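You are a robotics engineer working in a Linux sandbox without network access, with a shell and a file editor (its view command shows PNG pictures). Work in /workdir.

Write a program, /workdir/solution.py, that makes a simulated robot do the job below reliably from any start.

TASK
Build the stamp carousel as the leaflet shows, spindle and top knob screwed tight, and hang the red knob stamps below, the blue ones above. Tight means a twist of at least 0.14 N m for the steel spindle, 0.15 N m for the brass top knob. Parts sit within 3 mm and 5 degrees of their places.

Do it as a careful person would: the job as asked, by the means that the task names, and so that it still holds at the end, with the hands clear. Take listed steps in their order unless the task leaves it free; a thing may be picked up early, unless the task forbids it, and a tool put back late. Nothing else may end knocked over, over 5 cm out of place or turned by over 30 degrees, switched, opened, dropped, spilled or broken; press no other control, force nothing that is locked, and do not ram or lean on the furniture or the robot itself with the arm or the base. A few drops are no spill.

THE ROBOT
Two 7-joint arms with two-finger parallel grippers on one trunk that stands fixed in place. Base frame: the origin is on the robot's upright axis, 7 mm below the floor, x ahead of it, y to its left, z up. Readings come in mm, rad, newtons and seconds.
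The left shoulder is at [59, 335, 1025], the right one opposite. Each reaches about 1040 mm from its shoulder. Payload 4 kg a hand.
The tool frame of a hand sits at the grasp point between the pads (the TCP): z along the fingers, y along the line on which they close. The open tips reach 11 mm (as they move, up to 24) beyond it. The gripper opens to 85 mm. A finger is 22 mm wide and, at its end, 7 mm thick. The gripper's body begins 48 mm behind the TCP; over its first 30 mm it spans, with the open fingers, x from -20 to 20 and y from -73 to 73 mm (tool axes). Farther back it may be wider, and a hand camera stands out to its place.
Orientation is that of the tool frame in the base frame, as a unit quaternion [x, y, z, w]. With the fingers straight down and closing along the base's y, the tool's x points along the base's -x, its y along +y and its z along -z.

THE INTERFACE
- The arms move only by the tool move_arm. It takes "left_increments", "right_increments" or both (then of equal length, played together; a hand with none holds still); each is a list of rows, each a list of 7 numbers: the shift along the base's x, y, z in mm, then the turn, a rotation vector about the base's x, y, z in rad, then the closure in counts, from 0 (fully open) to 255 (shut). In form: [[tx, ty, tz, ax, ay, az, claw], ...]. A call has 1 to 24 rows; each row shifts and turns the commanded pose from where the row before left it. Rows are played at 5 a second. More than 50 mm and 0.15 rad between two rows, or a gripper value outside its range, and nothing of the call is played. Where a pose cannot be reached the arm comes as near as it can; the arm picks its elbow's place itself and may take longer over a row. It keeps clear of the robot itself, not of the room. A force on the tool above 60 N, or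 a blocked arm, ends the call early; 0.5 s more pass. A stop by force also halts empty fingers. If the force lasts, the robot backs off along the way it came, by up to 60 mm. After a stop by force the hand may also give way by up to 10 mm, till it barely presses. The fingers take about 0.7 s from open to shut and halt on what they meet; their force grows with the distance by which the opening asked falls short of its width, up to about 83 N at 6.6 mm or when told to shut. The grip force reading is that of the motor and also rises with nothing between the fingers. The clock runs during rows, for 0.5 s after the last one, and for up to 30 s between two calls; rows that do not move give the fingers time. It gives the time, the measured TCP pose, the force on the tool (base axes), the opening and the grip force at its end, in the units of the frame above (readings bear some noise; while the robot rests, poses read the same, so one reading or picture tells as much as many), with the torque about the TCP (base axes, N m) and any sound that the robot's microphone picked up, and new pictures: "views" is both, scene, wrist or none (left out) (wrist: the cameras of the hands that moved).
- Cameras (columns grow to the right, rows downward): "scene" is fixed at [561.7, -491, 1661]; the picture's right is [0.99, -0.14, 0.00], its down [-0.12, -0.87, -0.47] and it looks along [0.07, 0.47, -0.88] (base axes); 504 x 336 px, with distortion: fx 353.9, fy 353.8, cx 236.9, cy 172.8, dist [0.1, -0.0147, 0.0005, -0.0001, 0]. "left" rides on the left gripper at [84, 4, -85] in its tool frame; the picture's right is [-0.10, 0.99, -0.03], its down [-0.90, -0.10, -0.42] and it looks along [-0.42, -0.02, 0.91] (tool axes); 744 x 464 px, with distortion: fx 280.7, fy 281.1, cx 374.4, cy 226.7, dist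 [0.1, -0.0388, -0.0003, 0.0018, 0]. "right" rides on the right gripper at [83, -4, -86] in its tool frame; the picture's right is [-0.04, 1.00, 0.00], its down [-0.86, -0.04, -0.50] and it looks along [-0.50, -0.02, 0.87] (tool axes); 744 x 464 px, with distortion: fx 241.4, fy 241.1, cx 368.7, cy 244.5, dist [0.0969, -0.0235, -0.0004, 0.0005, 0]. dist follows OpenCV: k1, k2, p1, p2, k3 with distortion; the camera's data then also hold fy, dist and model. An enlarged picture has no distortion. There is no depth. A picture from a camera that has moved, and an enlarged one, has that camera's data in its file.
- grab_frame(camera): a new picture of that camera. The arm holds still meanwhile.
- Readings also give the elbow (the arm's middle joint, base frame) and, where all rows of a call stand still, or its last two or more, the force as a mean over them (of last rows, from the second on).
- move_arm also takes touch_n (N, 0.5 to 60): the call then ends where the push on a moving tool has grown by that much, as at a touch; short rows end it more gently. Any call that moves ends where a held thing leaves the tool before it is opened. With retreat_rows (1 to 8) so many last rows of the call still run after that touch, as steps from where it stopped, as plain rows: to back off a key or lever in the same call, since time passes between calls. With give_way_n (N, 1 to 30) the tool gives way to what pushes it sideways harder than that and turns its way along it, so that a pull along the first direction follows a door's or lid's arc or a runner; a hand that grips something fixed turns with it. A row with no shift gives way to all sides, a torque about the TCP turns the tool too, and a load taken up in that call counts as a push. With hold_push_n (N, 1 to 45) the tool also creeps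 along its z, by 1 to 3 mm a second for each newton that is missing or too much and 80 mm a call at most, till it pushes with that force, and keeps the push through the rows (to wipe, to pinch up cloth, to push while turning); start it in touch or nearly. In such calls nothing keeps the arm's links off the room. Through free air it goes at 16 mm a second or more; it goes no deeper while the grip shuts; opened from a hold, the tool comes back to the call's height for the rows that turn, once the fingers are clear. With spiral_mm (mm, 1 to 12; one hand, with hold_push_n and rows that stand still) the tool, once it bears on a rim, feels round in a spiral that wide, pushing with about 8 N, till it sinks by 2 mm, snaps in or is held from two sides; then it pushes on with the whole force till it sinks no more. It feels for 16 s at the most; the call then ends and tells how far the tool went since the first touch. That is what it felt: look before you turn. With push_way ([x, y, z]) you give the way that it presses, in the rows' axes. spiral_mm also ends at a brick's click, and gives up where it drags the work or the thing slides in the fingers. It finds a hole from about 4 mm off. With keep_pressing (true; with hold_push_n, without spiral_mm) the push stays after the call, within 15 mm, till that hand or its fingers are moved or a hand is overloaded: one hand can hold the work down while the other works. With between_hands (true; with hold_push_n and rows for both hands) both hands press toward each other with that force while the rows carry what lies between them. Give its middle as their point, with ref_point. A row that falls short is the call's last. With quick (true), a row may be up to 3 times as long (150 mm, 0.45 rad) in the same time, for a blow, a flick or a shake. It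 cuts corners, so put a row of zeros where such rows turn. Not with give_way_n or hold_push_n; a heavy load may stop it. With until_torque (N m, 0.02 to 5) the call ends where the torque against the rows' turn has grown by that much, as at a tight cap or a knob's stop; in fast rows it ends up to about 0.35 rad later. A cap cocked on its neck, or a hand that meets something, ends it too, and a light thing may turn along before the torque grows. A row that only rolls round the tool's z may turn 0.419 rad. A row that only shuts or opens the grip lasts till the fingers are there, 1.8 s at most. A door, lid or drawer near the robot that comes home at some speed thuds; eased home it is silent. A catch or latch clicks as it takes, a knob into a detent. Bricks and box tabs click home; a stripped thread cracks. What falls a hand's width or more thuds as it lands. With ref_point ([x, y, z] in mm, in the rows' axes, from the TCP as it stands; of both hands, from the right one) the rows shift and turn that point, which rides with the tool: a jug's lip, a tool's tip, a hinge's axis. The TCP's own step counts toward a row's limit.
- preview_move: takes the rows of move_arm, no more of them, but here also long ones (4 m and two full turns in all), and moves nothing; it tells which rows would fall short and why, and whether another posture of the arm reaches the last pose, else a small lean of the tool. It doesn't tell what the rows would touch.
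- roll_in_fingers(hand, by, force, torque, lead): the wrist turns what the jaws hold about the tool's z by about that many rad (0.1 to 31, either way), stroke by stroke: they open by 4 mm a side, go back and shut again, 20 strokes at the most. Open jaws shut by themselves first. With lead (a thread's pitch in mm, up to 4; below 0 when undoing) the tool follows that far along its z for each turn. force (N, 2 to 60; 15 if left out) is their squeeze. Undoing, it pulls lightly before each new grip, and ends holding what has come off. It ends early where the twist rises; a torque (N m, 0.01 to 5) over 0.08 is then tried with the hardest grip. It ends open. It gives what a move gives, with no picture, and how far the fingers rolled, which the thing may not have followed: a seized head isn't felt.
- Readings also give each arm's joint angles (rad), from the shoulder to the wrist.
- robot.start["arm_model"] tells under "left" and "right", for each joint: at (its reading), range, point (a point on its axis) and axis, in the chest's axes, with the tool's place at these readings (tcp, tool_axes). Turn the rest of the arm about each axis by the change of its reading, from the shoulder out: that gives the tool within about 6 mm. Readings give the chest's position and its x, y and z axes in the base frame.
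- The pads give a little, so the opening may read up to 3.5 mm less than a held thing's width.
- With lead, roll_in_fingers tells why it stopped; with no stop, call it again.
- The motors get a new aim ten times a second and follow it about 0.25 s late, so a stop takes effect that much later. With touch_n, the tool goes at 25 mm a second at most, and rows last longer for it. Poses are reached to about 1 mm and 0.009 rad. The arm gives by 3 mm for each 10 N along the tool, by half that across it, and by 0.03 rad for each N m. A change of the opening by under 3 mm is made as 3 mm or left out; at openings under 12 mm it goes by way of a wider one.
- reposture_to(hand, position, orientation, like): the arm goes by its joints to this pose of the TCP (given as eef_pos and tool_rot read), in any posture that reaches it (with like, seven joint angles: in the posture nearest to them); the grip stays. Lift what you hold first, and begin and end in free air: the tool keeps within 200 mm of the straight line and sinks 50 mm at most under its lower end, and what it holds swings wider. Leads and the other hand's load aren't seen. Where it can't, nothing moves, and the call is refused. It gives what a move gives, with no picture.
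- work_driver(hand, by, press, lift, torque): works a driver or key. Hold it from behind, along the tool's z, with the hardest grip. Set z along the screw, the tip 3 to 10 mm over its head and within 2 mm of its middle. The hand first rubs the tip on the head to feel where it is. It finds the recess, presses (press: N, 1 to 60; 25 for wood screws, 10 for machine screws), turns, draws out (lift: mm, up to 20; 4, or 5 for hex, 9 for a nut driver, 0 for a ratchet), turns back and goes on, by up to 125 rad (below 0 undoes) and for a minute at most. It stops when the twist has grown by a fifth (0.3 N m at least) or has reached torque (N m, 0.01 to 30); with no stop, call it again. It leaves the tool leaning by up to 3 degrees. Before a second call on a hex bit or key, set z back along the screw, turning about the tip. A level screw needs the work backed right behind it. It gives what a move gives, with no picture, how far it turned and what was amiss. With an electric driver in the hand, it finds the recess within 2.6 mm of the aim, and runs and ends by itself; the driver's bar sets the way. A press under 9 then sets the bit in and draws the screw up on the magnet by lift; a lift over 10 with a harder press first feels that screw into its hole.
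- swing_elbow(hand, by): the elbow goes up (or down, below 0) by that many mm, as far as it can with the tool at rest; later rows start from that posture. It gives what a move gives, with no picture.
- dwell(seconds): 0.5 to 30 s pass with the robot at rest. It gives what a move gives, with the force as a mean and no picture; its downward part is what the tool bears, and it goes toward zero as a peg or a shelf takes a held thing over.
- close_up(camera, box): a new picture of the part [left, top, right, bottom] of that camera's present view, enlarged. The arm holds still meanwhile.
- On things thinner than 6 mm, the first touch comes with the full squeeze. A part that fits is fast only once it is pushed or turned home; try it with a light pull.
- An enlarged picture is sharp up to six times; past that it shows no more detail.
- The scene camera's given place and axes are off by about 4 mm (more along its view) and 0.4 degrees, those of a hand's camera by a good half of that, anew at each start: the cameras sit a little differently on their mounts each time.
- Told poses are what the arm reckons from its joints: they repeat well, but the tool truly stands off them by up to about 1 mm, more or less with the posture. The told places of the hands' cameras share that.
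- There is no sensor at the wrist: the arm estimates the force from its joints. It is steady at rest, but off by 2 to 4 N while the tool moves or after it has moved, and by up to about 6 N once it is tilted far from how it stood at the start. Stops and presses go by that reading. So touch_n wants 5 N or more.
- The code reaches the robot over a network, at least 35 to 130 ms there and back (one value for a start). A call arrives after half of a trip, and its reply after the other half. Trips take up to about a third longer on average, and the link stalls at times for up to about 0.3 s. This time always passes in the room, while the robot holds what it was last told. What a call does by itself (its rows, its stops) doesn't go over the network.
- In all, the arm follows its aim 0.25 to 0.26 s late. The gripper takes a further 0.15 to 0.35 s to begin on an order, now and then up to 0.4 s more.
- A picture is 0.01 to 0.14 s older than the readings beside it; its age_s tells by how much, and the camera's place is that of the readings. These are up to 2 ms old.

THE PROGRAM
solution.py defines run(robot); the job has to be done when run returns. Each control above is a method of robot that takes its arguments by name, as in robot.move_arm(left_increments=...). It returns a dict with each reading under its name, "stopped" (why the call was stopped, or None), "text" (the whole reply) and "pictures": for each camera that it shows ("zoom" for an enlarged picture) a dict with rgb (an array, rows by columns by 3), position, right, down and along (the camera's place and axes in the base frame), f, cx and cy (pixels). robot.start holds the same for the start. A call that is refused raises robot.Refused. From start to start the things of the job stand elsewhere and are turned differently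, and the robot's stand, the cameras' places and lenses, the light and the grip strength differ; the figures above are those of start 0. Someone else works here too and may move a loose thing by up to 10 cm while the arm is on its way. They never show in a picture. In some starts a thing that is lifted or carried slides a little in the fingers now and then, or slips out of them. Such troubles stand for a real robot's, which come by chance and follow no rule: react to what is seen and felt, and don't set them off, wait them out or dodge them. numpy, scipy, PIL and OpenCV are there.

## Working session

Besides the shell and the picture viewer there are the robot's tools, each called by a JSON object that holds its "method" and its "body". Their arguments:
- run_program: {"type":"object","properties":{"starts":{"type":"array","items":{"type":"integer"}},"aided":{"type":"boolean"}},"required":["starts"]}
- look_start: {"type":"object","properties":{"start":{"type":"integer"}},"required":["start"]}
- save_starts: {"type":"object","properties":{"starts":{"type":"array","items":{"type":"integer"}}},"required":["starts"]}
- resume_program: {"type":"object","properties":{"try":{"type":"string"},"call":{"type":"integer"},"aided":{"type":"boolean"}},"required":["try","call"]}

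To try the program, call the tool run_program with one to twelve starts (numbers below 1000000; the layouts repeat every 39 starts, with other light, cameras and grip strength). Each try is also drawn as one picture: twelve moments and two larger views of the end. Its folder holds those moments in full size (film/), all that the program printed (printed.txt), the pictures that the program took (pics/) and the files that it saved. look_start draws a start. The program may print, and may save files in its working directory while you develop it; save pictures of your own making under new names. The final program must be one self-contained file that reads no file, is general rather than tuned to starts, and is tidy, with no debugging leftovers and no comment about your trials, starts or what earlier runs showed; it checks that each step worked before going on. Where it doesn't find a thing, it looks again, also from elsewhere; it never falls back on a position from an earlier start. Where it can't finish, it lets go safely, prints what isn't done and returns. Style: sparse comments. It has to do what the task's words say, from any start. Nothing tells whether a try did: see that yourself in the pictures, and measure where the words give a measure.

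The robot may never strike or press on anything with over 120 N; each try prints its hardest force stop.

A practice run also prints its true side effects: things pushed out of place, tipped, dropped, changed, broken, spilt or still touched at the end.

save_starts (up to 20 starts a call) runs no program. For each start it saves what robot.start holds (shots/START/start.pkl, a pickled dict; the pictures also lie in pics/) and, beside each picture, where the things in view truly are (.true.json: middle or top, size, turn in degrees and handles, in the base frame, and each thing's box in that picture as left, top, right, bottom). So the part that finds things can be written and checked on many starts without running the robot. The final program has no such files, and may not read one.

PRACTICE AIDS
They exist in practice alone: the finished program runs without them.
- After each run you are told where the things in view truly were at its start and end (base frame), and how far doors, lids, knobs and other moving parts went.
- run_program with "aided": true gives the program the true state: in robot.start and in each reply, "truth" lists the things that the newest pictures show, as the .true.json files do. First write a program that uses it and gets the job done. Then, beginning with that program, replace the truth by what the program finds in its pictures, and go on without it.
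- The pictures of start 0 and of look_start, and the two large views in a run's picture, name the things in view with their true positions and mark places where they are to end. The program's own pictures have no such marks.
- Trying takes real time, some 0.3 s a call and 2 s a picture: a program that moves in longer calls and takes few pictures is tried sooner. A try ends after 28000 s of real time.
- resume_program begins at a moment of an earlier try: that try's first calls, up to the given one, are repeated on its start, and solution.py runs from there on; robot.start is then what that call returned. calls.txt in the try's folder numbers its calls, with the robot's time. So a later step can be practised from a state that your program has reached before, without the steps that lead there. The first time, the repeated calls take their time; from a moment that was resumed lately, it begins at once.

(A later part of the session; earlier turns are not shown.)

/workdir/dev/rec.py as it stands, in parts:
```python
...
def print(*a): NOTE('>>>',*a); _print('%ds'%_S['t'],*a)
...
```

{"method": "run_program", "body": {"starts": [186,187,188,189,190,191,192,193,194,195]}}

```text
start 186: the program ran to its end; ended at 1152 s after 490 calls; force stops 0; side effects: none; picture: runs/044_start186/film.png
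truly, at the start (base frame, mm): iron carousel foot middle [539.0, 51.0, 772.0], turned -79.0 degrees; brass spacer tube middle [391.0, 95.0, 780.0], turned 12.0 degrees; large slotted wheel middle [608.0, 361.0, 766.0], turned 72.0 degrees; red knob stamp middle [560.0, -168.0, 785.0], turned -139.0 degrees; red knob stamp middle [394.0, 23.0, 785.0], turned -18.0 degrees; red knob stamp middle [516.0, -114.0, 785.0], turned 88.0 degrees; red knob stamp middle [561.0, -270.0, 785.0], turned -168.0 degrees; red knob stamp middle [670.0, -171.0, 785.0], turned 120.0 degrees; black spacer tube middle [525.0, 232.0, 784.0], turned -91.0 degrees; small slotted wheel middle [414.0, 346.0, 766.0], turned 31.0 degrees; blue knob stamp middle [494.0, -257.0, 785.0], turned 2.0 degrees; blue knob stamp middle [654.0, 26.0, 785.0], turned 115.0 degrees; blue knob stamp middle [486.0, -288.0, 785.0], turned 98.0 degrees; blue knob stamp middle [640.0, -43.0, 785.0], turned 98.0 degrees; steel spindle middle [656.0, 145.0, 847.0], turned 53.0 degrees; brass top knob middle [518.0, 139.0, 767.0], turned -53.0 degrees
truly, at the end (base frame, mm): iron carousel foot middle [540.0, 52.0, 772.0], turned -85.0 degrees; brass spacer tube middle [540.0, 52.0, 821.0], turned 22.0 degrees; large slotted wheel middle [540.0, 52.0, 857.0], turned 157.0 degrees; red knob stamp middle [485.0, 75.0, 836.0], turned -163.0 degrees; red knob stamp middle [599.0, 65.0, 836.0], turned 24.0 degrees; red knob stamp middle [545.0, 111.0, 836.0], turned 97.0 degrees; red knob stamp middle [501.0, 7.0, 836.0], turned -119.0 degrees; red knob stamp middle [571.0, 0.0, 836.0], turned -179.0 degrees; black spacer tube middle [540.0, 52.0, 899.0], turned -54.0 degrees; small slotted wheel middle [540.0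, 52.0, 941.0], turned 14.0 degrees; blue knob stamp middle [502.0, 42.0, 919.0], turned -15.0 degrees; blue knob stamp middle [578.0, 62.0, 919.0], turned -179.0 degrees; blue knob stamp middle [548.0, 13.0, 919.0], turned 160.0 degrees; blue knob stamp middle [531.0, 90.0, 919.0], turned 68.0 degrees; steel spindle middle [540.0, 52.0, 871.0], turned 50.0 degrees; brass top knob middle [540.0, 52.0, 967.0], turned 20.0 degrees
The carousel is built and all stamps hang on it.

start 187: the program ran to its end; ended at 1014 s after 459 calls; force stops 0; side effects: none; picture: runs/044_start187/film.png
truly, at the start (base frame, mm): iron carousel foot middle [392.0, 44.0, 771.0], turned -85.0 degrees; brass spacer tube middle [414.0, 234.0, 779.0], turned 158.0 degrees; large slotted wheel middle [497.0, 384.0, 765.0], turned 172.0 degrees; red knob stamp middle [271.0, 268.0, 784.0], turned 29.0 degrees; red knob stamp middle [395.0, -219.0, 784.0], turned -68.0 degrees; red knob stamp middle [425.0, -268.0, 784.0], turned -21.0 degrees; red knob stamp middle [544.0, -183.0, 784.0], turned -90.0 degrees; red knob stamp middle [302.0, -3.0, 784.0], turned 66.0 degrees; black spacer tube middle [516.0, 26.0, 784.0], turned -169.0 degrees; small slotted wheel middle [286.0, 359.0, 765.0], turned 60.0 degrees; blue knob stamp middle [409.0, -112.0, 784.0], turned 75.0 degrees; blue knob stamp middle [385.0, -164.0, 784.0], turned 26.0 degrees; blue knob stamp middle [273.0, -188.0, 784.0], turned -140.0 degrees; blue knob stamp middle [536.0, 57.0, 784.0], turned 114.0 degrees; steel spindle middle [529.0, 155.0, 848.0], turned -54.0 degrees; brass top knob middle [344.0, 194.0, 766.0], turned 11.0 degrees
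truly, at the end (base frame, mm): iron carousel foot middle [392.0, 44.0, 771.0], turned -87.0 degrees; brass spacer tube middle [392.0, 44.0, 821.0], turned 141.0 degrees; large slotted wheel middle [392.0, 44.0, 858.0], turned 154.0 degrees; red knob stamp middle [452.0, 54.0, 836.0], turned -7.0 degrees; red knob stamp middle [337.0, 71.0, 836.0], turned -109.0 degrees; red knob stamp middle [421.0, -10.0, 836.0], turned 36.0 degrees; red knob stamp middle [350.0, 0.0, 836.0], turned -45.0 degrees; red knob stamp middle [401.0, 104.0, 836.0], turned 27.0 degrees; black spacer tube middle [392.0, 44.0, 901.0], turned 128.0 degrees; small slotted wheel middle [392.0, 44.0, 943.0], turned 10.0 degrees; blue knob stamp middle [399.0, 4.0, 921.0], turned 114.0 degrees; blue knob stamp middle [352.0, 37.0, 921.0], turned -24.0 degrees; blue knob stamp middle [432.0, 50.0, 921.0], turned 171.0 degrees; blue knob stamp middle [385.0, 83.0, 921.0], turned 79.0 degrees; steel spindle middle [392.0, 44.0, 872.0], turned -101.0 degrees; brass top knob middle [392.0, 44.0, 969.0], turned 55.0 degrees
The carousel is built and all stamps hang on it.

start 188: the program ran to its end; ended at 1125 s after 528 calls; force stops 0; side effects: none; picture: runs/044_start188/film.png
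truly, at the start (base frame, mm): iron carousel foot middle [462.0, 62.0, 770.0], turned -83.0 degrees; brass spacer tube middle [636.0, 156.0, 778.0], turned -102.0 degrees; large slotted wheel middle [496.0, 295.0, 764.0], turned -141.0 degrees; red knob stamp middle [561.0, -120.0, 783.0], turned 164.0 degrees; red knob stamp middle [592.0, -35.0, 783.0], turned 25.0 degrees; red knob stamp middle [526.0, -263.0, 783.0], turned -35.0 degrees; red knob stamp middle [338.0, -251.0, 783.0], turned 144.0 degrees; red knob stamp middle [417.0, -241.0, 783.0], turned 169.0 degrees; black spacer tube middle [629.0, -79.0, 783.0], turned -160.0 degrees; small slotted wheel middle [339.0, 243.0, 764.0], turned 164.0 degrees; blue knob stamp middle [560.0, -195.0, 783.0], turned 28.0 degrees; blue knob stamp middle [325.0, 48.0, 783.0], turned -19.0 degrees; blue knob stamp middle [578.0, 106.0, 783.0], turned 38.0 degrees; blue knob stamp middle [452.0, -31.0, 783.0], turned 38.0 degrees; steel spindle middle [596.0, 175.0, 847.0], turned 4.0 degrees; brass top knob middle [437.0, 193.0, 765.0], turned 20.0 degrees
truly, at the end (base frame, mm): iron carousel foot middle [462.0, 62.0, 770.0], turned -90.0 degrees; brass spacer tube middle [462.0, 61.0, 820.0], turned -34.0 degrees; large slotted wheel middle [462.0, 62.0, 857.0], turned -165.0 degrees; red knob stamp middle [501.0, 110.0, 835.0], turned 122.0 degrees; red knob stamp middle [428.0, 113.0, 835.0], turned -17.0 degrees; red knob stamp middle [459.0, 1.0, 835.0], turned 38.0 degrees; red knob stamp middle [519.0, 40.0, 835.0], turned -146.0 degrees; red knob stamp middle [402.0, 45.0, 835.0], turned 169.0 degrees; black spacer tube middle [462.0, 62.0, 900.0], turned -123.0 degrees; small slotted wheel middle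 [462.0, 62.0, 943.0], turned 159.0 degrees; blue knob stamp middle [448.0, 24.0, 921.0], turned 67.0 degrees; blue knob stamp middle [424.0, 76.0, 921.0], turned 95.0 degrees; blue knob stamp middle [476.0, 100.0, 921.0], turned -88.0 degrees; blue knob stamp middle [500.0, 48.0, 921.0], turned -11.0 degrees; steel spindle middle [462.0, 62.0, 871.0], turned -9.0 degrees; brass top knob middle [462.0, 62.0, 969.0], turned -97.0 degrees
Setback: the red stamp is not where it was.
The carousel is built and all stamps hang on it.

start 189: the program ran to its end; ended at 1148 s after 492 calls; force stops 0; side effects: none; picture: runs/044_start189/film.png
truly, at the start (base frame, mm): iron carousel foot middle [528.0, 31.0, 764.0], turned -91.0 degrees; brass spacer tube middle [383.0, -34.0, 772.0], turned -171.0 degrees; large slotted wheel middle [602.0, 347.0, 758.0], turned 11.0 degrees; red knob stamp middle [528.0, -208.0, 777.0], turned 98.0 degrees; red knob stamp middle [370.0, -306.0, 777.0], turned 140.0 degrees; red knob stamp middle [497.0, -270.0, 777.0], turned 116.0 degrees; red knob stamp middle [400.0, 26.0, 777.0], turned -161.0 degrees; red knob stamp middle [358.0, -199.0, 777.0], turned -82.0 degrees; black spacer tube middle [634.0, -97.0, 776.0], turned -173.0 degrees; small slotted wheel middle [437.0, 324.0, 758.0], turned 129.0 degrees; blue knob stamp middle [632.0, -267.0, 777.0], turned 102.0 degrees; blue knob stamp middle [572.0, -119.0, 777.0], turned -177.0 degrees; blue knob stamp middle [663.0, -13.0, 777.0], turned -73.0 degrees; blue knob stamp middle [535.0, -297.0, 777.0], turned 160.0 degrees; steel spindle middle [623.0, 159.0, 839.0], turned 34.0 degrees; brass top knob middle [619.0, 93.0, 759.0], turned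 168.0 degrees
truly, at the end (base frame, mm): iron carousel foot middle [528.0, 32.0, 764.0], turned -94.0 degrees; brass spacer tube middle [528.0, 32.0, 812.0], turned 51.0 degrees; large slotted wheel middle [528.0, 31.0, 849.0], turned 87.0 degrees; red knob stamp middle [472.0, 53.0, 827.0], turned 93.0 degrees; red knob stamp middle [561.0, -19.0, 827.0], turned -172.0 degrees; red knob stamp middle [491.0, -15.0, 827.0], turned 122.0 degrees; red knob stamp middle [585.0, 47.0, 827.0], turned -161.0 degrees; red knob stamp middle [532.0, 91.0, 827.0], turned -101.0 degrees; black spacer tube middle [528.0, 31.0, 891.0], turned -131.0 degrees; small slotted wheel middle [528.0, 31.0, 932.0], turned 123.0 degrees; blue knob stamp middle [495.0, 10.0, 911.0], turned 120.0 degrees; blue knob stamp middle [506.0, 64.0, 911.0], turned 82.0 degrees; blue knob stamp middle [561.0, 53.0, 911.0], turned -144.0 degrees; blue knob stamp middle [550.0, -1.0, 911.0], turned -107.0 degrees; steel spindle middle [528.0, 32.0, 862.0], turned 47.0 degrees; brass top knob middle [528.0, 32.0, 958.0], turned 92.0 degrees
The carousel is built and all stamps hang on it.

start 190: the program ran to its end; ended at 1114 s after 492 calls; force stops 0; side effects: none; picture: runs/044_start190/film.png
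truly, at the start (base frame, mm): iron carousel foot middle [460.0, -66.0, 761.0], turned -94.0 degrees; brass spacer tube middle [364.0, 14.0, 769.0], turned -98.0 degrees; large slotted wheel middle [544.0, 255.0, 753.0], turned -77.0 degrees; red knob stamp middle [384.0, -237.0, 774.0], turned 3.0 degrees; red knob stamp middle [310.0, -82.0, 774.0], turned 103.0 degrees; red knob stamp middle [356.0, -466.0, 766.0], turned 44.0 degrees; red knob stamp middle [462.0, -367.0, 774.0], turned 168.0 degrees; black spacer tube middle [504.0, -208.0, 773.0], turned -51.0 degrees; small slotted wheel middle [372.0, 265.0, 753.0], turned 46.0 degrees; blue knob stamp middle [543.0, -92.0, 774.0], turned 31.0 degrees; blue knob stamp middle [540.0, -261.0, 774.0], turned -157.0 degrees; blue knob stamp middle [322.0, -287.0, 774.0], turned 22.0 degrees; blue knob stamp middle [234.0, -317.0, 766.0], turned -97.0 degrees; steel spindle middle [506.0, 23.0, 833.0], turned 13.0 degrees; brass top knob middle [312.0, -162.0, 756.0], turned -68.0 degrees; green project board middle [428.0, -94.0, 747.0], turned -93.0 degrees
truly, at the end (base frame, mm): iron carousel foot middle [460.0, -66.0, 761.0], turned -95.0 degrees; brass spacer tube middle [461.0, -65.0, 807.0], turned -86.0 degrees; large slotted wheel middle [461.0, -65.0, 842.0], turned -86.0 degrees; red knob stamp middle [425.0, -22.0, 822.0], turned -35.0 degrees; red knob stamp middle [516.0, -79.0, 822.0], turned -11.0 degrees; red knob stamp middle [408.0, -87.0, 822.0], turned 81.0 degrees; red knob stamp middle [491.0, -18.0, 822.0], turned 57.0 degrees; red knob stamp middle [464.0, -122.0, 822.0], turned -159.0 degrees; black spacer tube middle [460.0, -66.0, 882.0], turned -69.0 degrees; small slotted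 wheel middle [461.0, -66.0, 922.0], turned -33.0 degrees; blue knob stamp middle [482.0, -35.0, 901.0], turned -2.0 degrees; blue knob stamp middle [440.0, -97.0, 901.0], turned -131.0 degrees; blue knob stamp middle [429.0, -46.0, 901.0], turned 124.0 degrees; blue knob stamp middle [492.0, -86.0, 901.0], turned -175.0 degrees; steel spindle middle [460.0, -66.0, 855.0], turned -85.0 degrees; brass top knob middle [460.0, -66.0, 946.0], turned 162.0 degrees
The carousel is built and all stamps hang on it.

start 191: the program ran to its end; ended at 1018 s after 478 calls; force stops 0; side effects: none; picture: runs/044_start191/film.png
truly, at the start (base frame, mm): iron carousel foot middle [555.0, -67.0, 766.0], turned -103.0 degrees; brass spacer tube middle [438.0, 7.0, 774.0], turned 92.0 degrees; large slotted wheel middle [609.0, 234.0, 760.0], turned 130.0 degrees; red knob stamp middle [424.0, -142.0, 779.0], turned 150.0 degrees; red knob stamp middle [479.0, -261.0, 779.0], turned -71.0 degrees; red knob stamp middle [690.0, -312.0, 779.0], turned -73.0 degrees; red knob stamp middle [512.0, -313.0, 779.0], turned 75.0 degrees; red knob stamp middle [438.0, -396.0, 779.0], turned 99.0 degrees; black spacer tube middle [648.0, -61.0, 779.0], turned -150.0 degrees; small slotted wheel middle [412.0, 246.0, 760.0], turned -15.0 degrees; blue knob stamp middle [392.0, 70.0, 779.0], turned 93.0 degrees; blue knob stamp middle [499.0, -373.0, 779.0], turned -41.0 degrees; blue knob stamp middle [419.0, -190.0, 779.0], turned 123.0 degrees; blue knob stamp middle [411.0, -63.0, 779.0], turned 94.0 degrees; steel spindle middle [636.0, 83.0, 843.0], turned -46.0 degrees; brass top knob middle [693.0, 0.0, 761.0], turned -53.0 degrees
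truly, at the end (base frame, mm): iron carousel foot middle [555.0, -67.0, 766.0], turned -103.0 degrees; brass spacer tube middle [555.0, -67.0, 816.0], turned -148.0 degrees; large slotted wheel middle [555.0, -67.0, 854.0], turned 137.0 degrees; red knob stamp middle [616.0, -74.0, 831.0], turned 141.0 degrees; red knob stamp middle [501.0, -96.0, 831.0], turned -27.0 degrees; red knob stamp middle [581.0, -11.0, 831.0], turned 7.0 degrees; red knob stamp middle [510.0, -24.0, 831.0], turned 47.0 degrees; red knob stamp middle [567.0, -127.0, 831.0], turned 154.0 degrees; black spacer tube middle [555.0, -67.0, 897.0], turned -166.0 degrees; small slotted wheel middle [555.0, -67.0, 940.0], turned -134.0 degrees; blue knob stamp middle [525.0, -39.0, 917.0], turned 109.0 degrees; blue knob stamp middle [583.0, -38.0, 917.0], turned -10.0 degrees; blue knob stamp middle [584.0, -96.0, 917.0], turned 35.0 degrees; blue knob stamp middle [527.0, -96.0, 917.0], turned 95.0 degrees; steel spindle middle [555.0, -67.0, 867.0], turned -61.0 degrees; brass top knob middle [555.0, -67.0, 966.0], turned -53.0 degrees
The carousel is built and all stamps hang on it.

start 192: the program ran to its end; ended at 1206 s after 547 calls; force stops 0; side effects: none; picture: runs/044_start192/film.png
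truly, at the start (base frame, mm): iron carousel foot middle [447.0, 12.0, 774.0], turned 176.0 degrees; brass spacer tube middle [314.0, 207.0, 781.0], turned 1.0 degrees; large slotted wheel middle [476.0, 314.0, 768.0], turned -85.0 degrees; red knob stamp middle [347.0, -84.0, 787.0], turned 104.0 degrees; red knob stamp middle [348.0, -170.0, 787.0], turned -44.0 degrees; red knob stamp middle [409.0, -323.0, 787.0], turned 157.0 degrees; red knob stamp middle [274.0, 18.0, 782.0], turned 92.0 degrees; red knob stamp middle [485.0, -83.0, 787.0], turned 69.0 degrees; black spacer tube middle [316.0, 136.0, 786.0], turned 87.0 degrees; small slotted wheel middle [337.0, 310.0, 768.0], turned -42.0 degrees; blue knob stamp middle [513.0, -318.0, 787.0], turned 171.0 degrees; blue knob stamp middle [537.0, -120.0, 787.0], turned -92.0 degrees; blue knob stamp middle [303.0, -99.0, 787.0], turned -48.0 degrees; blue knob stamp middle [678.0, -166.0, 762.0], turned 87.0 degrees; steel spindle middle [530.0, 109.0, 847.0], turned -122.0 degrees; brass top knob middle [304.0, 95.0, 769.0], turned -54.0 degrees
truly, at the end (base frame, mm): iron carousel foot middle [448.0, 12.0, 774.0], turned 171.0 degrees; brass spacer tube middle [448.0, 11.0, 821.0], turned -17.0 degrees; large slotted wheel middle [448.0, 11.0, 857.0], turned 26.0 degrees; red knob stamp middle [489.0, -31.0, 836.0], turned 43.0 degrees; red knob stamp middle [422.0, -40.0, 836.0], turned -71.0 degrees; red knob stamp middle [391.0, 21.0, 836.0], turned 159.0 degrees; red knob stamp middle [501.0, 37.0, 836.0], turned 74.0 degrees; red knob stamp middle [440.0, 68.0, 836.0], turned 93.0 degrees; black spacer tube middle [448.0, 11.0, 897.0], turned 98.0 degrees; small slotted wheel middle [449.0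, 12.0, 938.0], turned -81.0 degrees; blue knob stamp middle [411.0, 7.0, 917.0], turned 150.0 degrees; blue knob stamp middle [455.0, -26.0, 917.0], turned -38.0 degrees; blue knob stamp middle [443.0, 50.0, 917.0], turned -24.0 degrees; blue knob stamp middle [486.0, 18.0, 917.0], turned -155.0 degrees; steel spindle middle [448.0, 12.0, 870.0], turned 129.0 degrees; brass top knob middle [448.0, 12.0, 962.0], turned -132.0 degrees
Setback: no loose blue stamp was found.
The carousel is built and all stamps hang on it.

start 193: the program ran to its end; ended at 1073 s after 456 calls; force stops 0; side effects: none; picture: runs/044_start193/film.png
truly, at the start (base frame, mm): iron carousel foot middle [533.0, -3.0, 765.0], turned -104.0 degrees; brass spacer tube middle [438.0, 136.0, 772.0], turned 109.0 degrees; large slotted wheel middle [670.0, 304.0, 759.0], turned -137.0 degrees; red knob stamp middle [663.0, -233.0, 777.0], turned 143.0 degrees; red knob stamp middle [448.0, -348.0, 773.0], turned -3.0 degrees; red knob stamp middle [456.0, -255.0, 777.0], turned -71.0 degrees; red knob stamp middle [571.0, -170.0, 777.0], turned 153.0 degrees; red knob stamp middle [674.0, -114.0, 777.0], turned -70.0 degrees; black spacer tube middle [542.0, -129.0, 777.0], turned -30.0 degrees; small slotted wheel middle [454.0, 275.0, 759.0], turned -153.0 degrees; blue knob stamp middle [419.0, -136.0, 777.0], turned 67.0 degrees; blue knob stamp middle [437.0, -8.0, 777.0], turned -44.0 degrees; blue knob stamp middle [588.0, -243.0, 777.0], turned -168.0 degrees; blue knob stamp middle [404.0, -34.0, 777.0], turned -73.0 degrees; steel spindle middle [644.0, 123.0, 838.0], turned 124.0 degrees; brass top knob middle [546.0, 134.0, 760.0], turned -13.0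 degrees
truly, at the end (base frame, mm): iron carousel foot middle [533.0, -3.0, 765.0], turned -115.0 degrees; brass spacer tube middle [533.0, -3.0, 812.0], turned 128.0 degrees; large slotted wheel middle [533.0, -2.0, 848.0], turned -77.0 degrees; red knob stamp middle [547.0, -59.0, 827.0], turned -174.0 degrees; red knob stamp middle [556.0, 51.0, 827.0], turned 20.0 degrees; red knob stamp middle [591.0, -7.0, 827.0], turned -61.0 degrees; red knob stamp middle [489.0, 37.0, 827.0], turned -143.0 degrees; red knob stamp middle [483.0, -33.0, 827.0], turned -24.0 degrees; black spacer tube middle [533.0, -3.0, 889.0], turned -26.0 degrees; small slotted wheel middle [533.0, -3.0, 929.0], turned 175.0 degrees; blue knob stamp middle [495.0, 1.0, 908.0], turned 2.0 degrees; blue knob stamp middle [537.0, 35.0, 908.0], turned -154.0 degrees; blue knob stamp middle [529.0, -42.0, 908.0], turned -113.0 degrees; blue knob stamp middle [571.0, -7.0, 908.0], turned -138.0 degrees; steel spindle middle [533.0, -3.0, 861.0], turned 151.0 degrees; brass top knob middle [533.0, -3.0, 954.0], turned -76.0 degrees
The carousel is built and all stamps hang on it.

start 194: the program ran to its end; ended at 1168 s after 486 calls; force stops 0; side effects: none; picture: runs/044_start194/film.png
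truly, at the start (base frame, mm): iron carousel foot middle [613.0, 30.0, 764.0], turned -117.0 degrees; brass spacer tube middle [650.0, -102.0, 772.0], turned 96.0 degrees; large slotted wheel middle [594.0, 416.0, 758.0], turned 70.0 degrees; red knob stamp middle [504.0, -286.0, 772.0], turned -162.0 degrees; red knob stamp middle [445.0, -210.0, 777.0], turned 131.0 degrees; red knob stamp middle [580.0, -69.0, 777.0], turned -96.0 degrees; red knob stamp middle [391.0, 56.0, 777.0], turned -29.0 degrees; red knob stamp middle [516.0, -110.0, 777.0], turned 18.0 degrees; black spacer tube middle [575.0, 154.0, 776.0], turned 90.0 degrees; small slotted wheel middle [391.0, 352.0, 758.0], turned -109.0 degrees; blue knob stamp middle [414.0, -340.0, 751.0], turned -177.0 degrees; blue knob stamp middle [601.0, -168.0, 777.0], turned -177.0 degrees; blue knob stamp middle [385.0, -49.0, 777.0], turned 109.0 degrees; blue knob stamp middle [578.0, -221.0, 777.0], turned 78.0 degrees; steel spindle middle [638.0, 209.0, 840.0], turned -109.0 degrees; brass top knob middle [422.0, 230.0, 759.0], turned 58.0 degrees
truly, at the end (base frame, mm): iron carousel foot middle [613.0, 30.0, 764.0], turned -122.0 degrees; brass spacer tube middle [614.0, 30.0, 813.0], turned 110.0 degrees; large slotted wheel middle [613.0, 30.0, 851.0], turned 141.0 degrees; red knob stamp middle [566.0, 68.0, 829.0], turned 174.0 degrees; red knob stamp middle [562.0, -4.0, 829.0], turned 149.0 degrees; red knob stamp middle [674.0, 28.0, 829.0], turned 110.0 degrees; red knob stamp middle [635.0, 87.0, 829.0], turned -34.0 degrees; red knob stamp middle [629.0, -30.0, 829.0], turned 47.0 degrees; black spacer tube middle [614.0, 30.0, 893.0], turned 88.0 degrees; small slotted wheel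 middle [614.0, 30.0, 936.0], turned 141.0 degrees; blue knob stamp middle [582.0, 54.0, 914.0], turned 52.0 degrees; blue knob stamp middle [645.0, 5.0, 914.0], turned -171.0 degrees; blue knob stamp middle [638.0, 61.0, 914.0], turned -125.0 degrees; blue knob stamp middle [589.0, -2.0, 914.0], turned 99.0 degrees; steel spindle middle [613.0, 30.0, 864.0], turned 141.0 degrees; brass top knob middle [613.0, 30.0, 962.0], turned 86.0 degrees
The carousel is built and all stamps hang on it.

start 195: the program ran to its end; ended at 1024 s after 489 calls; force stops 0; side effects: none; picture: runs/044_start195/film.png
truly, at the start (base frame, mm): iron carousel foot middle [639.0, 5.0, 771.0], turned 92.0 degrees; brass spacer tube middle [524.0, -112.0, 778.0], turned -167.0 degrees; large slotted wheel middle [694.0, 303.0, 765.0], turned -49.0 degrees; red knob stamp middle [474.0, 142.0, 783.0], turned -109.0 degrees; red knob stamp middle [688.0, -123.0, 783.0], turned -168.0 degrees; red knob stamp middle [783.0, -277.0, 779.0], turned 163.0 degrees; red knob stamp middle [724.0, -190.0, 783.0], turned -144.0 degrees; red knob stamp middle [669.0, -176.0, 783.0], turned 22.0 degrees; black spacer tube middle [791.0, 55.0, 775.0], turned 89.0 degrees; small slotted wheel middle [454.0, 313.0, 765.0], turned 116.0 degrees; blue knob stamp middle [755.0, -72.0, 783.0], turned 117.0 degrees; blue knob stamp middle [500.0, -67.0, 783.0], turned -105.0 degrees; blue knob stamp middle [662.0, -304.0, 776.0], turned 13.0 degrees; blue knob stamp middle [766.0, 142.0, 783.0], turned -145.0 degrees; steel spindle middle [688.0, 167.0, 842.0], turned 166.0 degrees; brass top knob middle [508.0, 40.0, 766.0], turned 169.0 degrees
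truly, at the end (base frame, mm): iron carousel foot middle [639.0, 6.0, 771.0], turned 85.0 degrees; brass spacer tube middle [639.0, 6.0, 817.0], turned 157.0 degrees; large slotted wheel middle [639.0, 7.0, 852.0], turned -60.0 degrees; red knob stamp middle [645.0, 63.0, 831.0], turned -115.0 degrees; red knob stamp middle [587.0, 30.0, 831.0], turned 152.0 degrees; red knob stamp middle [667.0, -43.0, 831.0], turned -138.0 degrees; red knob stamp middle [695.0, 18.0, 831.0], turned -131.0 degrees; red knob stamp middle [601.0, -37.0, 831.0], turned 9.0 degrees; black spacer tube middle [639.0, 6.0, 892.0], turned 38.0 degrees; small slotted wheel middle [639.0, 6.0, 931.0], turned 174.0 degrees; blue knob stamp middle [635.0, -31.0, 911.0], turned -174.0 degrees; blue knob stamp middle [644.0, 43.0, 911.0], turned -141.0 degrees; blue knob stamp middle [602.0, 10.0, 911.0], turned -8.0 degrees; blue knob stamp middle [677.0, 2.0, 911.0], turned -137.0 degrees; steel spindle middle [639.0, 6.0, 864.0], turned 153.0 degrees; brass top knob middle [639.0, 6.0, 956.0], turned -98.0 degrees
The carousel is built and all stamps hang on it.
```

```bash
cd /workdir && md5sum solution.py && ls runs/044_start186 runs/044_start186/film && for s in 186 187 188 189 190 191 192 193 194 195; do echo "== $s"; cat runs/044_start$s/printed.txt; done; grep -n -i -E "roll|until_torque" runs/044_start186/calls.txt | cut -c1-260 | head -40
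```

```text
a8fe965c9ab0c69edef5ce13750ff9a4  solution.py
runs/044_start186:
calls.txt
film
film.png
pics
printed.txt
solution.py

runs/044_start186/film:
00_0s.png
01_30s.png
02_49s.png
03_100s.png
04_226s.png
05_339s.png
06_399s.png
07_494s.png
08_612s.png
09_788s.png
10_968s.png
11_1152s.png
== 186
The carousel is built and all stamps hang on it.
== 187
The carousel is built and all stamps hang on it.
== 188
Setback: the red stamp is not where it was.
The carousel is built and all stamps hang on it.
== 189
The carousel is built and all stamps hang on it.
== 190
The carousel is built and all stamps hang on it.
== 191
The carousel is built and all stamps hang on it.
== 192
Setback: no loose blue stamp was found.
The carousel is built and all stamps hang on it.
== 193
The carousel is built and all stamps hang on it.
== 194
The carousel is built and all stamps hang on it.
== 195
The carousel is built and all stamps hang on it.
59:59 146.3 s roll_in_fingers
61:61 186.1 s roll_in_fingers
63:63 226.3 s roll_in_fingers
65:65 266.0 s roll_in_fingers
67:67 305.6 s roll_in_fingers
69:69 321.8 s roll_in_fingers
362:362 787.7 s roll_in_fingers
364:364 827.9 s roll_in_fingers
366:366 868.5 s roll_in_fingers
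368:368 909.6 s roll_in_fingers
370:370 950.7 s roll_in_fingers
372:372 967.8 s roll_in_fingers
```

View /workdir/runs/044_start192/film.png

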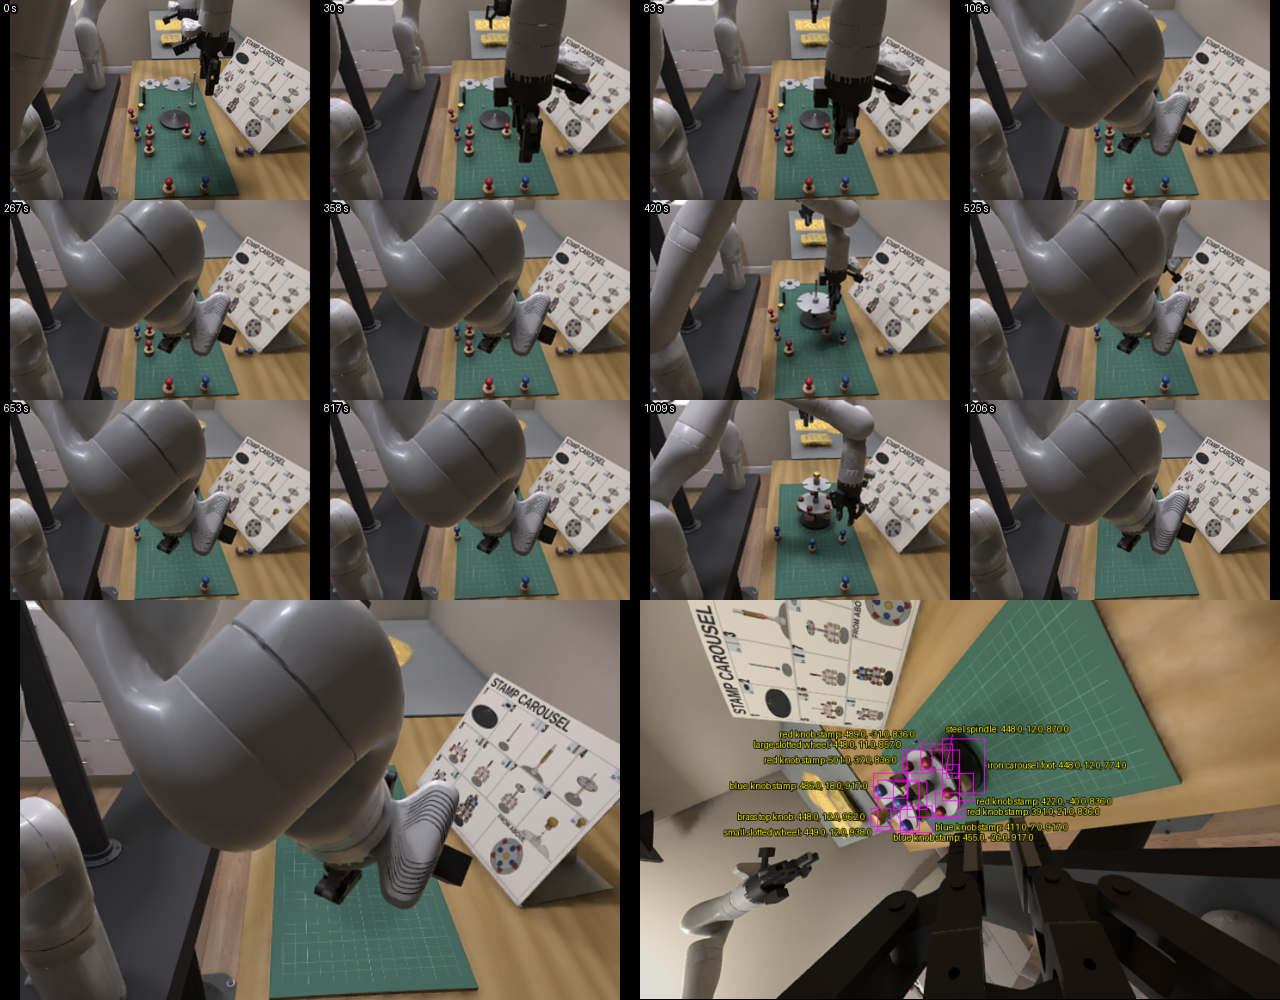

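```bash
cd /workdir && cat > /tmp/chk.py <<'EOF'
import numpy as np
D={
186:dict(f=(540,52,772),L=(540,52,857),S=(540,52,941),sp=(540,52,871),k=(540,52,967),r=[(485,75,836),(599,65,836),(545,111,836),(501,7,836),(571,0,836)],b=[(502,42,919),(578,62,919),(548,13,919),(531,90,919)],t=(-79,-85)),
187:dict(f=(392,44,771),L=(392,44,858),S=(392,44,943),sp=(392,44,872),k=(392,44,969),r=[(452,54,836),(337,71,836),(421,-10,836),(350,0,836),(401,104,836)],b=[(399,4,921),(352,37,921),(432,50,921),(385,83,921)],t=(-85,-87)),
188:dict(f=(462,62,770),L=(462,62,857),S=(462,62,943),sp=(462,62,871),k=(462,62,969),r=[(501,110,835),(428,113,835),(459,1,835),(519,40,835),(402,45,835)],b=[(448,24,921),(424,76,921),(476,100,921),(500,48,921)],t=(-83,-90)),
189:dict(f=(528,32,764),L=(528,31,849),S=(528,31,932),sp=(528,32,862),k=(528,32,958),r=[(472,53,827),(561,-19,827),(491,-15,827),(585,47,827),(532,91,827)],b=[(495,10,911),(506,64,911),(561,53,911),(550,-1,911)],t=(-91,-94)),
190:dict(f=(460,-66,761),L=(461,-65,842),S=(461,-66,922),sp=(460,-66,855),k=(460,-66,946),r=[(425,-22,822),(516,-79,822),(408,-87,822),(491,-18,822),(464,-122,822)],b=[(482,-35,901),(440,-97,901),(429,-46,901),(492,-86,901)],t=(-94,-95)),
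191:dict(f=(555,-67,766),L=(555,-67,854),S=(555,-67,940),sp=(555,-67,867),k=(555,-67,966),r=[(616,-74,831),(501,-96,831),(581,-11,831),(510,-24,831),(567,-127,831)],b=[(525,-39,917),(583,-38,917),(584,-96,917),(527,-96,917)],t=(-103,-103)),
192:dict(f=(448,12,774),L=(448,11,857),S=(449,12,938),sp=(448,12,870),k=(448,12,962),r=[(489,-31,836),(422,-40,836),(391,21,836),(501,37,836),(440,68,836)],b=[(411,7,917),(455,-26,917),(443,50,917),(486,18,917)],t=(176,171)),
193:dict(f=(533,-3,765),L=(533,-2,848),S=(533,-3,929),sp=(533,-3,861),k=(533,-3,954),r=[(547,-59,827),(556,51,827),(591,-7,827),(489,37,827),(483,-33,827)],b=[(495,1,908),(537,35,908),(529,-42,908),(571,-7,908)],t=(-104,-115)),
194:dict(f=(613,30,764),L=(613,30,851),S=(614,30,936),sp=(613,30,864),k=(613,30,962),r=[(566,68,829),(562,-4,829),(674,28,829),(635,87,829),(629,-30,829)],b=[(582,54,914),(645,5,914),(638,61,914),(589,-2,914)],t=(-117,-122)),
195:dict(f=(639,6,771),L=(639,7,852),S=(639,6,931),sp=(639,6,864),k=(639,6,956),r=[(645,63,831),(587,30,831),(667,-43,831),(695,18,831),(601,-37,831)],b=[(635,-31,911),(644,43,911),(602,10,911),(677,2,911)],t=(92,85)),
}
for s,d in D.items():
    f=np.array(d['f'],float); sc=(d['S'][2]-f[2])/174.5
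    rr=[np.hypot(*(np.array(p[:2])-d['L'][:2]))-62*sc for p in d['r']]
    rb=[np.hypot(*(np.array(p[:2])-d['S'][:2]))-41*sc for p in d['b']]
    print(s,'sc %.3f'%sc,'large %.1f knob %.1f spindle/sc %.1f'%(d['L'][2]-f[2]-88.3*sc,d['k'][2]-f[2]-201*sc,(d['sp'][2]-f[2])/sc),'red',np.round(rr,1),'blue',np.round(rb,1),'foot turn',d['t'][1]-d['t'][0])
EOF
python /tmp/chk.py; cmp solution.py runs/044_start186/solution.py && echo same; cp solution.py dev/final_v44.py; grep -n -B3 -A45 "roll_in_fingers" solution.py | sed -n 1,120p
```

```text
186 sc 0.968 large -0.5 knob 0.3 spindle/sc 102.2 red [-0.4  0.4 -0.8 -0.5  0.5] blue [-0.4 -0.4  0.1 -0.7] foot turn -6
187 sc 0.986 large -0.0 knob -0.1 spindle/sc 102.5 red [-0.3  0.2  0.2 -0.3 -0.4] blue [ 0.2  0.2  0.  -0.8] foot turn -2
188 sc 0.991 large -0.5 knob -0.3 spindle/sc 101.9 red [ 0.4 -0.2 -0.4 -0.4  0.9] blue [-0.2 -0.2 -0.2 -0.2] foot turn -7
189 sc 0.963 large -0.0 knob 0.5 spindle/sc 101.8 red [ 0.5  0.2 -0.7 -0.5  0.4] blue [-0.4  0.2  0.2 -0.6] foot turn -3
190 sc 0.923 large -0.5 knob -0.4 spindle/sc 101.9 red [-1.1 -0.4  0.2 -1.4 -0.1] blue [-0.4 -0.4 -0.1 -0.9] foot turn -1
191 sc 0.997 large -0.0 knob -0.4 spindle/sc 101.3 red [-0.4 -0.5 -0.1  0.4 -0.6] blue [ 0.2 -0.6  0.1 -0.6] foot turn 0
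192 sc 0.940 large 0.0 knob -0.9 spindle/sc 102.1 red [ 0.4 -1.  -0.4  0.8 -0.7] blue [-0.2 -0.1 -0.1 -1. ] foot turn -5
193 sc 0.940 large 0.0 knob 0.1 spindle/sc 102.1 red [ 0.4 -0.5 -0.1  0.5  0.6] blue [-0.3 -0.3  0.7 -0.3] foot turn -11
194 sc 0.986 large -0.0 knob -0.1 spindle/sc 101.5 red [-0.7  0.2 -0.1 -0.   1. ] blue [-0.4 -0.6 -1.2  0.2] foot turn -5
195 sc 0.917 large 0.0 knob 0.7 spindle/sc 101.4 red [-0.5  0.   0.5  0.2  1.3] blue [-0.4 -0.3 -0.4  0.6] foot turn -7
same
982-    def run_down(self, squeeze):
983-        """Screws in what is between the fingers until it resists, or by the whole length of its thread."""
984-        for _ in range(6):
985:            reply = self.link.call("roll_in_fingers", hand=self.side, by=8.7, force=squeeze, torque=0.12, lead=1.0)
986-            self.resume()
987-            self.level()
988-            if reply["stopped"]:
989-                return
990-
991-    def wring(self):
992-        """One slow clockwise stroke with the hardest grip. Returns the twist that ceases as the fingers open."""
993-        start, claw = self.aim, self.claw
994-        self.grip(0)
995-        self.follow([start.turned(-angle * UP) for angle in np.linspace(0.02, 0.16, 8)])
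996-        twist, self.claw = self.reading("torque")[2], claw
997-        self.follow([self.aim] * 2)
998-        twist -= self.reading("torque")[2]
999-        self.go(start)
1000-        return twist
1001-
1002-    def look(self, points=None):
1003-        """A picture from this hand's camera, enlarged round the points if some are given."""
1004-        if points is not None:
1005-            pixels = self.lens.moved_to(self.pose).project(points)
1006-            size = np.array(self.lens.size, float)
1007-            low, high = np.maximum(pixels.min(0), 0), np.minimum(pixels.max(0), size)
1008-            part = max(((high - low) / size).max(), 1 / 6)
1009-            if part < 0.85:
1010-                corner = np.clip((low + high - part * size) / 2, 0, (1 - part) * size)
1011-                frame = [int(v) for v in (*corner, *(corner + part * size))]
1012-                return View(self.link.call("close_up", camera=self.side, box=frame)["pictures"]["zoom"], self)
1013-        return View(self.link.call("grab_frame", camera=self.side)["pictures"][self.side], self)
1014-
1015-    def viewpoint(self, position, points):
1016-        """An easy pose at a position from which the camera shows the points."""
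1017-        hand, way = self.hand(NARROW), points.mean(0) - position
1018-
1019-        def cost(pose):
1020-            view = self.lens.moved_to(pose, hand)
1021-            aside = 1 - unit(points.mean(0) - view.pose.p) @ view.pose.axis
1022-            return (4 * self.strain(pose) ** 2 + 3 * (1 - view.shows(points, 15).mean()) + aside
1023-                    + 0.15 * abs(self.posture(pose)[2]) + 0.3 * (np.pi - pose.tilt))
1024-        leans = [share * swing(-UP, unit(way)) - ahead * Y for share in (0, 0.3, 0.6) for ahead in (0, 0.2, 0.4)]
1025-        return min((tool_pose(position, yaw, lean) for yaw in YAWS[::2] for lean in leans), key=cost)
1026-
1027-
1028-# ---------------------------------------------------------------- planning
1029-
1030-NEVER = 1000.0
```

View /workdir/runs/044_start188/film.png

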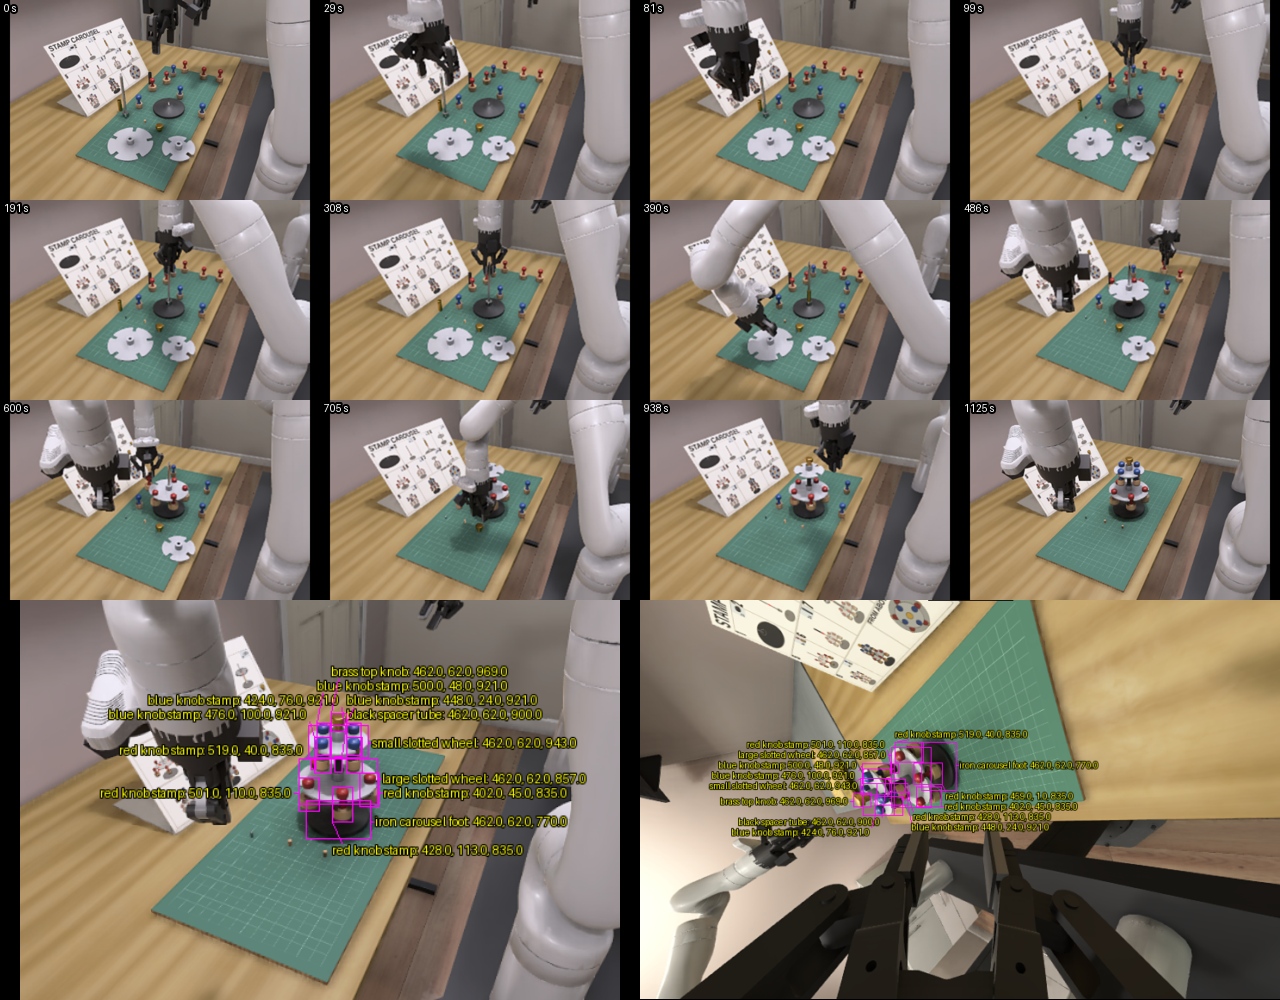

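```bash
cd /workdir && grep -n -B22 -A16 "\.wring(" solution.py | sed -n 1,90p; grep -n -E "TIGHT|0\.14|0\.15\b" solution.py | head; sed -n '/^def run/,$p' solution.py; grep -n "Setback" solution.py | head -5
```

```text
1720-
1721-        def seat():
1722-            return self.on_axis(SEAT[shape]).turned(part.pose.yaw * UP)
1723-        part.pose = seat().shifted(0.8 * proud * UP)
1724-        views, others = self.watch(arm, part)
1725-        if shape.slots:
1726-            find_slots(part, views, others)
1727-        settle(part, views, spread([0.4, 0.4, 2.5], [0.005, 0.005, 0.03]), others)
1728-        if part.quality < 0.38:
1729-            self.bench.parts.remove(self.built.pop(shape))
1730-            raise Slipped(f"the {shape.name} is not on the carousel")
1731-        gap, part.pose = part.pose.p[2] - seat().p[2], seat()
1732-        return gap < proud + 2.7
1733-
1734-    def tighten(self, arm, shape):
1735-        part = self.built[shape]
1736-        grasp = part.pose @ grip_on(part, 0)
1737-        if norm(arm.aim.p - grasp.p) > 15:
1738-            arm = min(self.arms, key=lambda arm: Planner(self, arm, part, opening(part)).grasp(0)[0])
1739-            self.reach_round(arm, part, 0)
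1740-        arm.go(tool_pose([*arm.aim.p[:2], grasp.p[2] + 1], yaw_and_lean(arm.aim)[0]), 5)
1741-        arm.run_down(SCREWED[shape])
1742:        excess = itertools.accumulate(max(0.0, arm.wring() - TIGHT) for _ in range(7))
1743-        tight = any(total > MARGIN[shape] / (1 + self.failures) for total in excess)
1744-        arm.grip(part.width + 12)
1745-        arm.shift((shape.height - shape.grip[0] + 30) * UP, 15)
1746-        # The pads may slip early on the thin spindle. The knob's twist passes through it and proves both.
1747-        if not (self.confirm(arm, shape) and (tight or shape is SPINDLE)):
1748-            raise Trouble(f"the {shape.name} is not screwed down tight")
1749-        if tight:
1750-            self.tight |= {shape, SPINDLE}
1751-
1752-    # ------------------------------------------------------------ the stamps
1753-
1754-    def hang(self, wheel, slots):
1755-        arm, choice = self.fetch(STAMPS[wheel.shape], [way_in(wheel, slot) for slot in slots])
1756-        slot, rim = slots[choice], wheel.shape.radius - wheel.shape.place
1757-        self.bring(arm, way_in(wheel, slot))
1758-        self.sight(arm)
283:        keep = (norm(across) > 0.15) & ~self.shape.hides(points, local)
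829:    count = int(max(norm(b.p - a.p + np.pi * bow) / step, (abs(yaw) + norm(lean)) / 0.14)) + 1
1023:                    + 0.15 * abs(self.posture(pose)[2]) + 0.3 * (np.pi - pose.tilt))
1155:TIGHT = 0.15  # N m
1156:MARGIN = {SPINDLE: 0.06, KNOB: 0.12}  # as the reading is rough, the strokes must together pass TIGHT by so much
1742:        excess = itertools.accumulate(max(0.0, arm.wring() - TIGHT) for _ in range(7))
def run(robot):
    job = Job(robot)
    for work in (job.build, functools.partial(job.persist, job.stand_clear)):
        try:
            work()
        except Exception as error:
            print(f"Stopped: {error}.")
    undone = job.undone()
    print(f"Not done: {'; '.join(undone)}." if undone else "The carousel is built and all stamps hang on it.")
1836:                print(f"Setback: {new}.")
```

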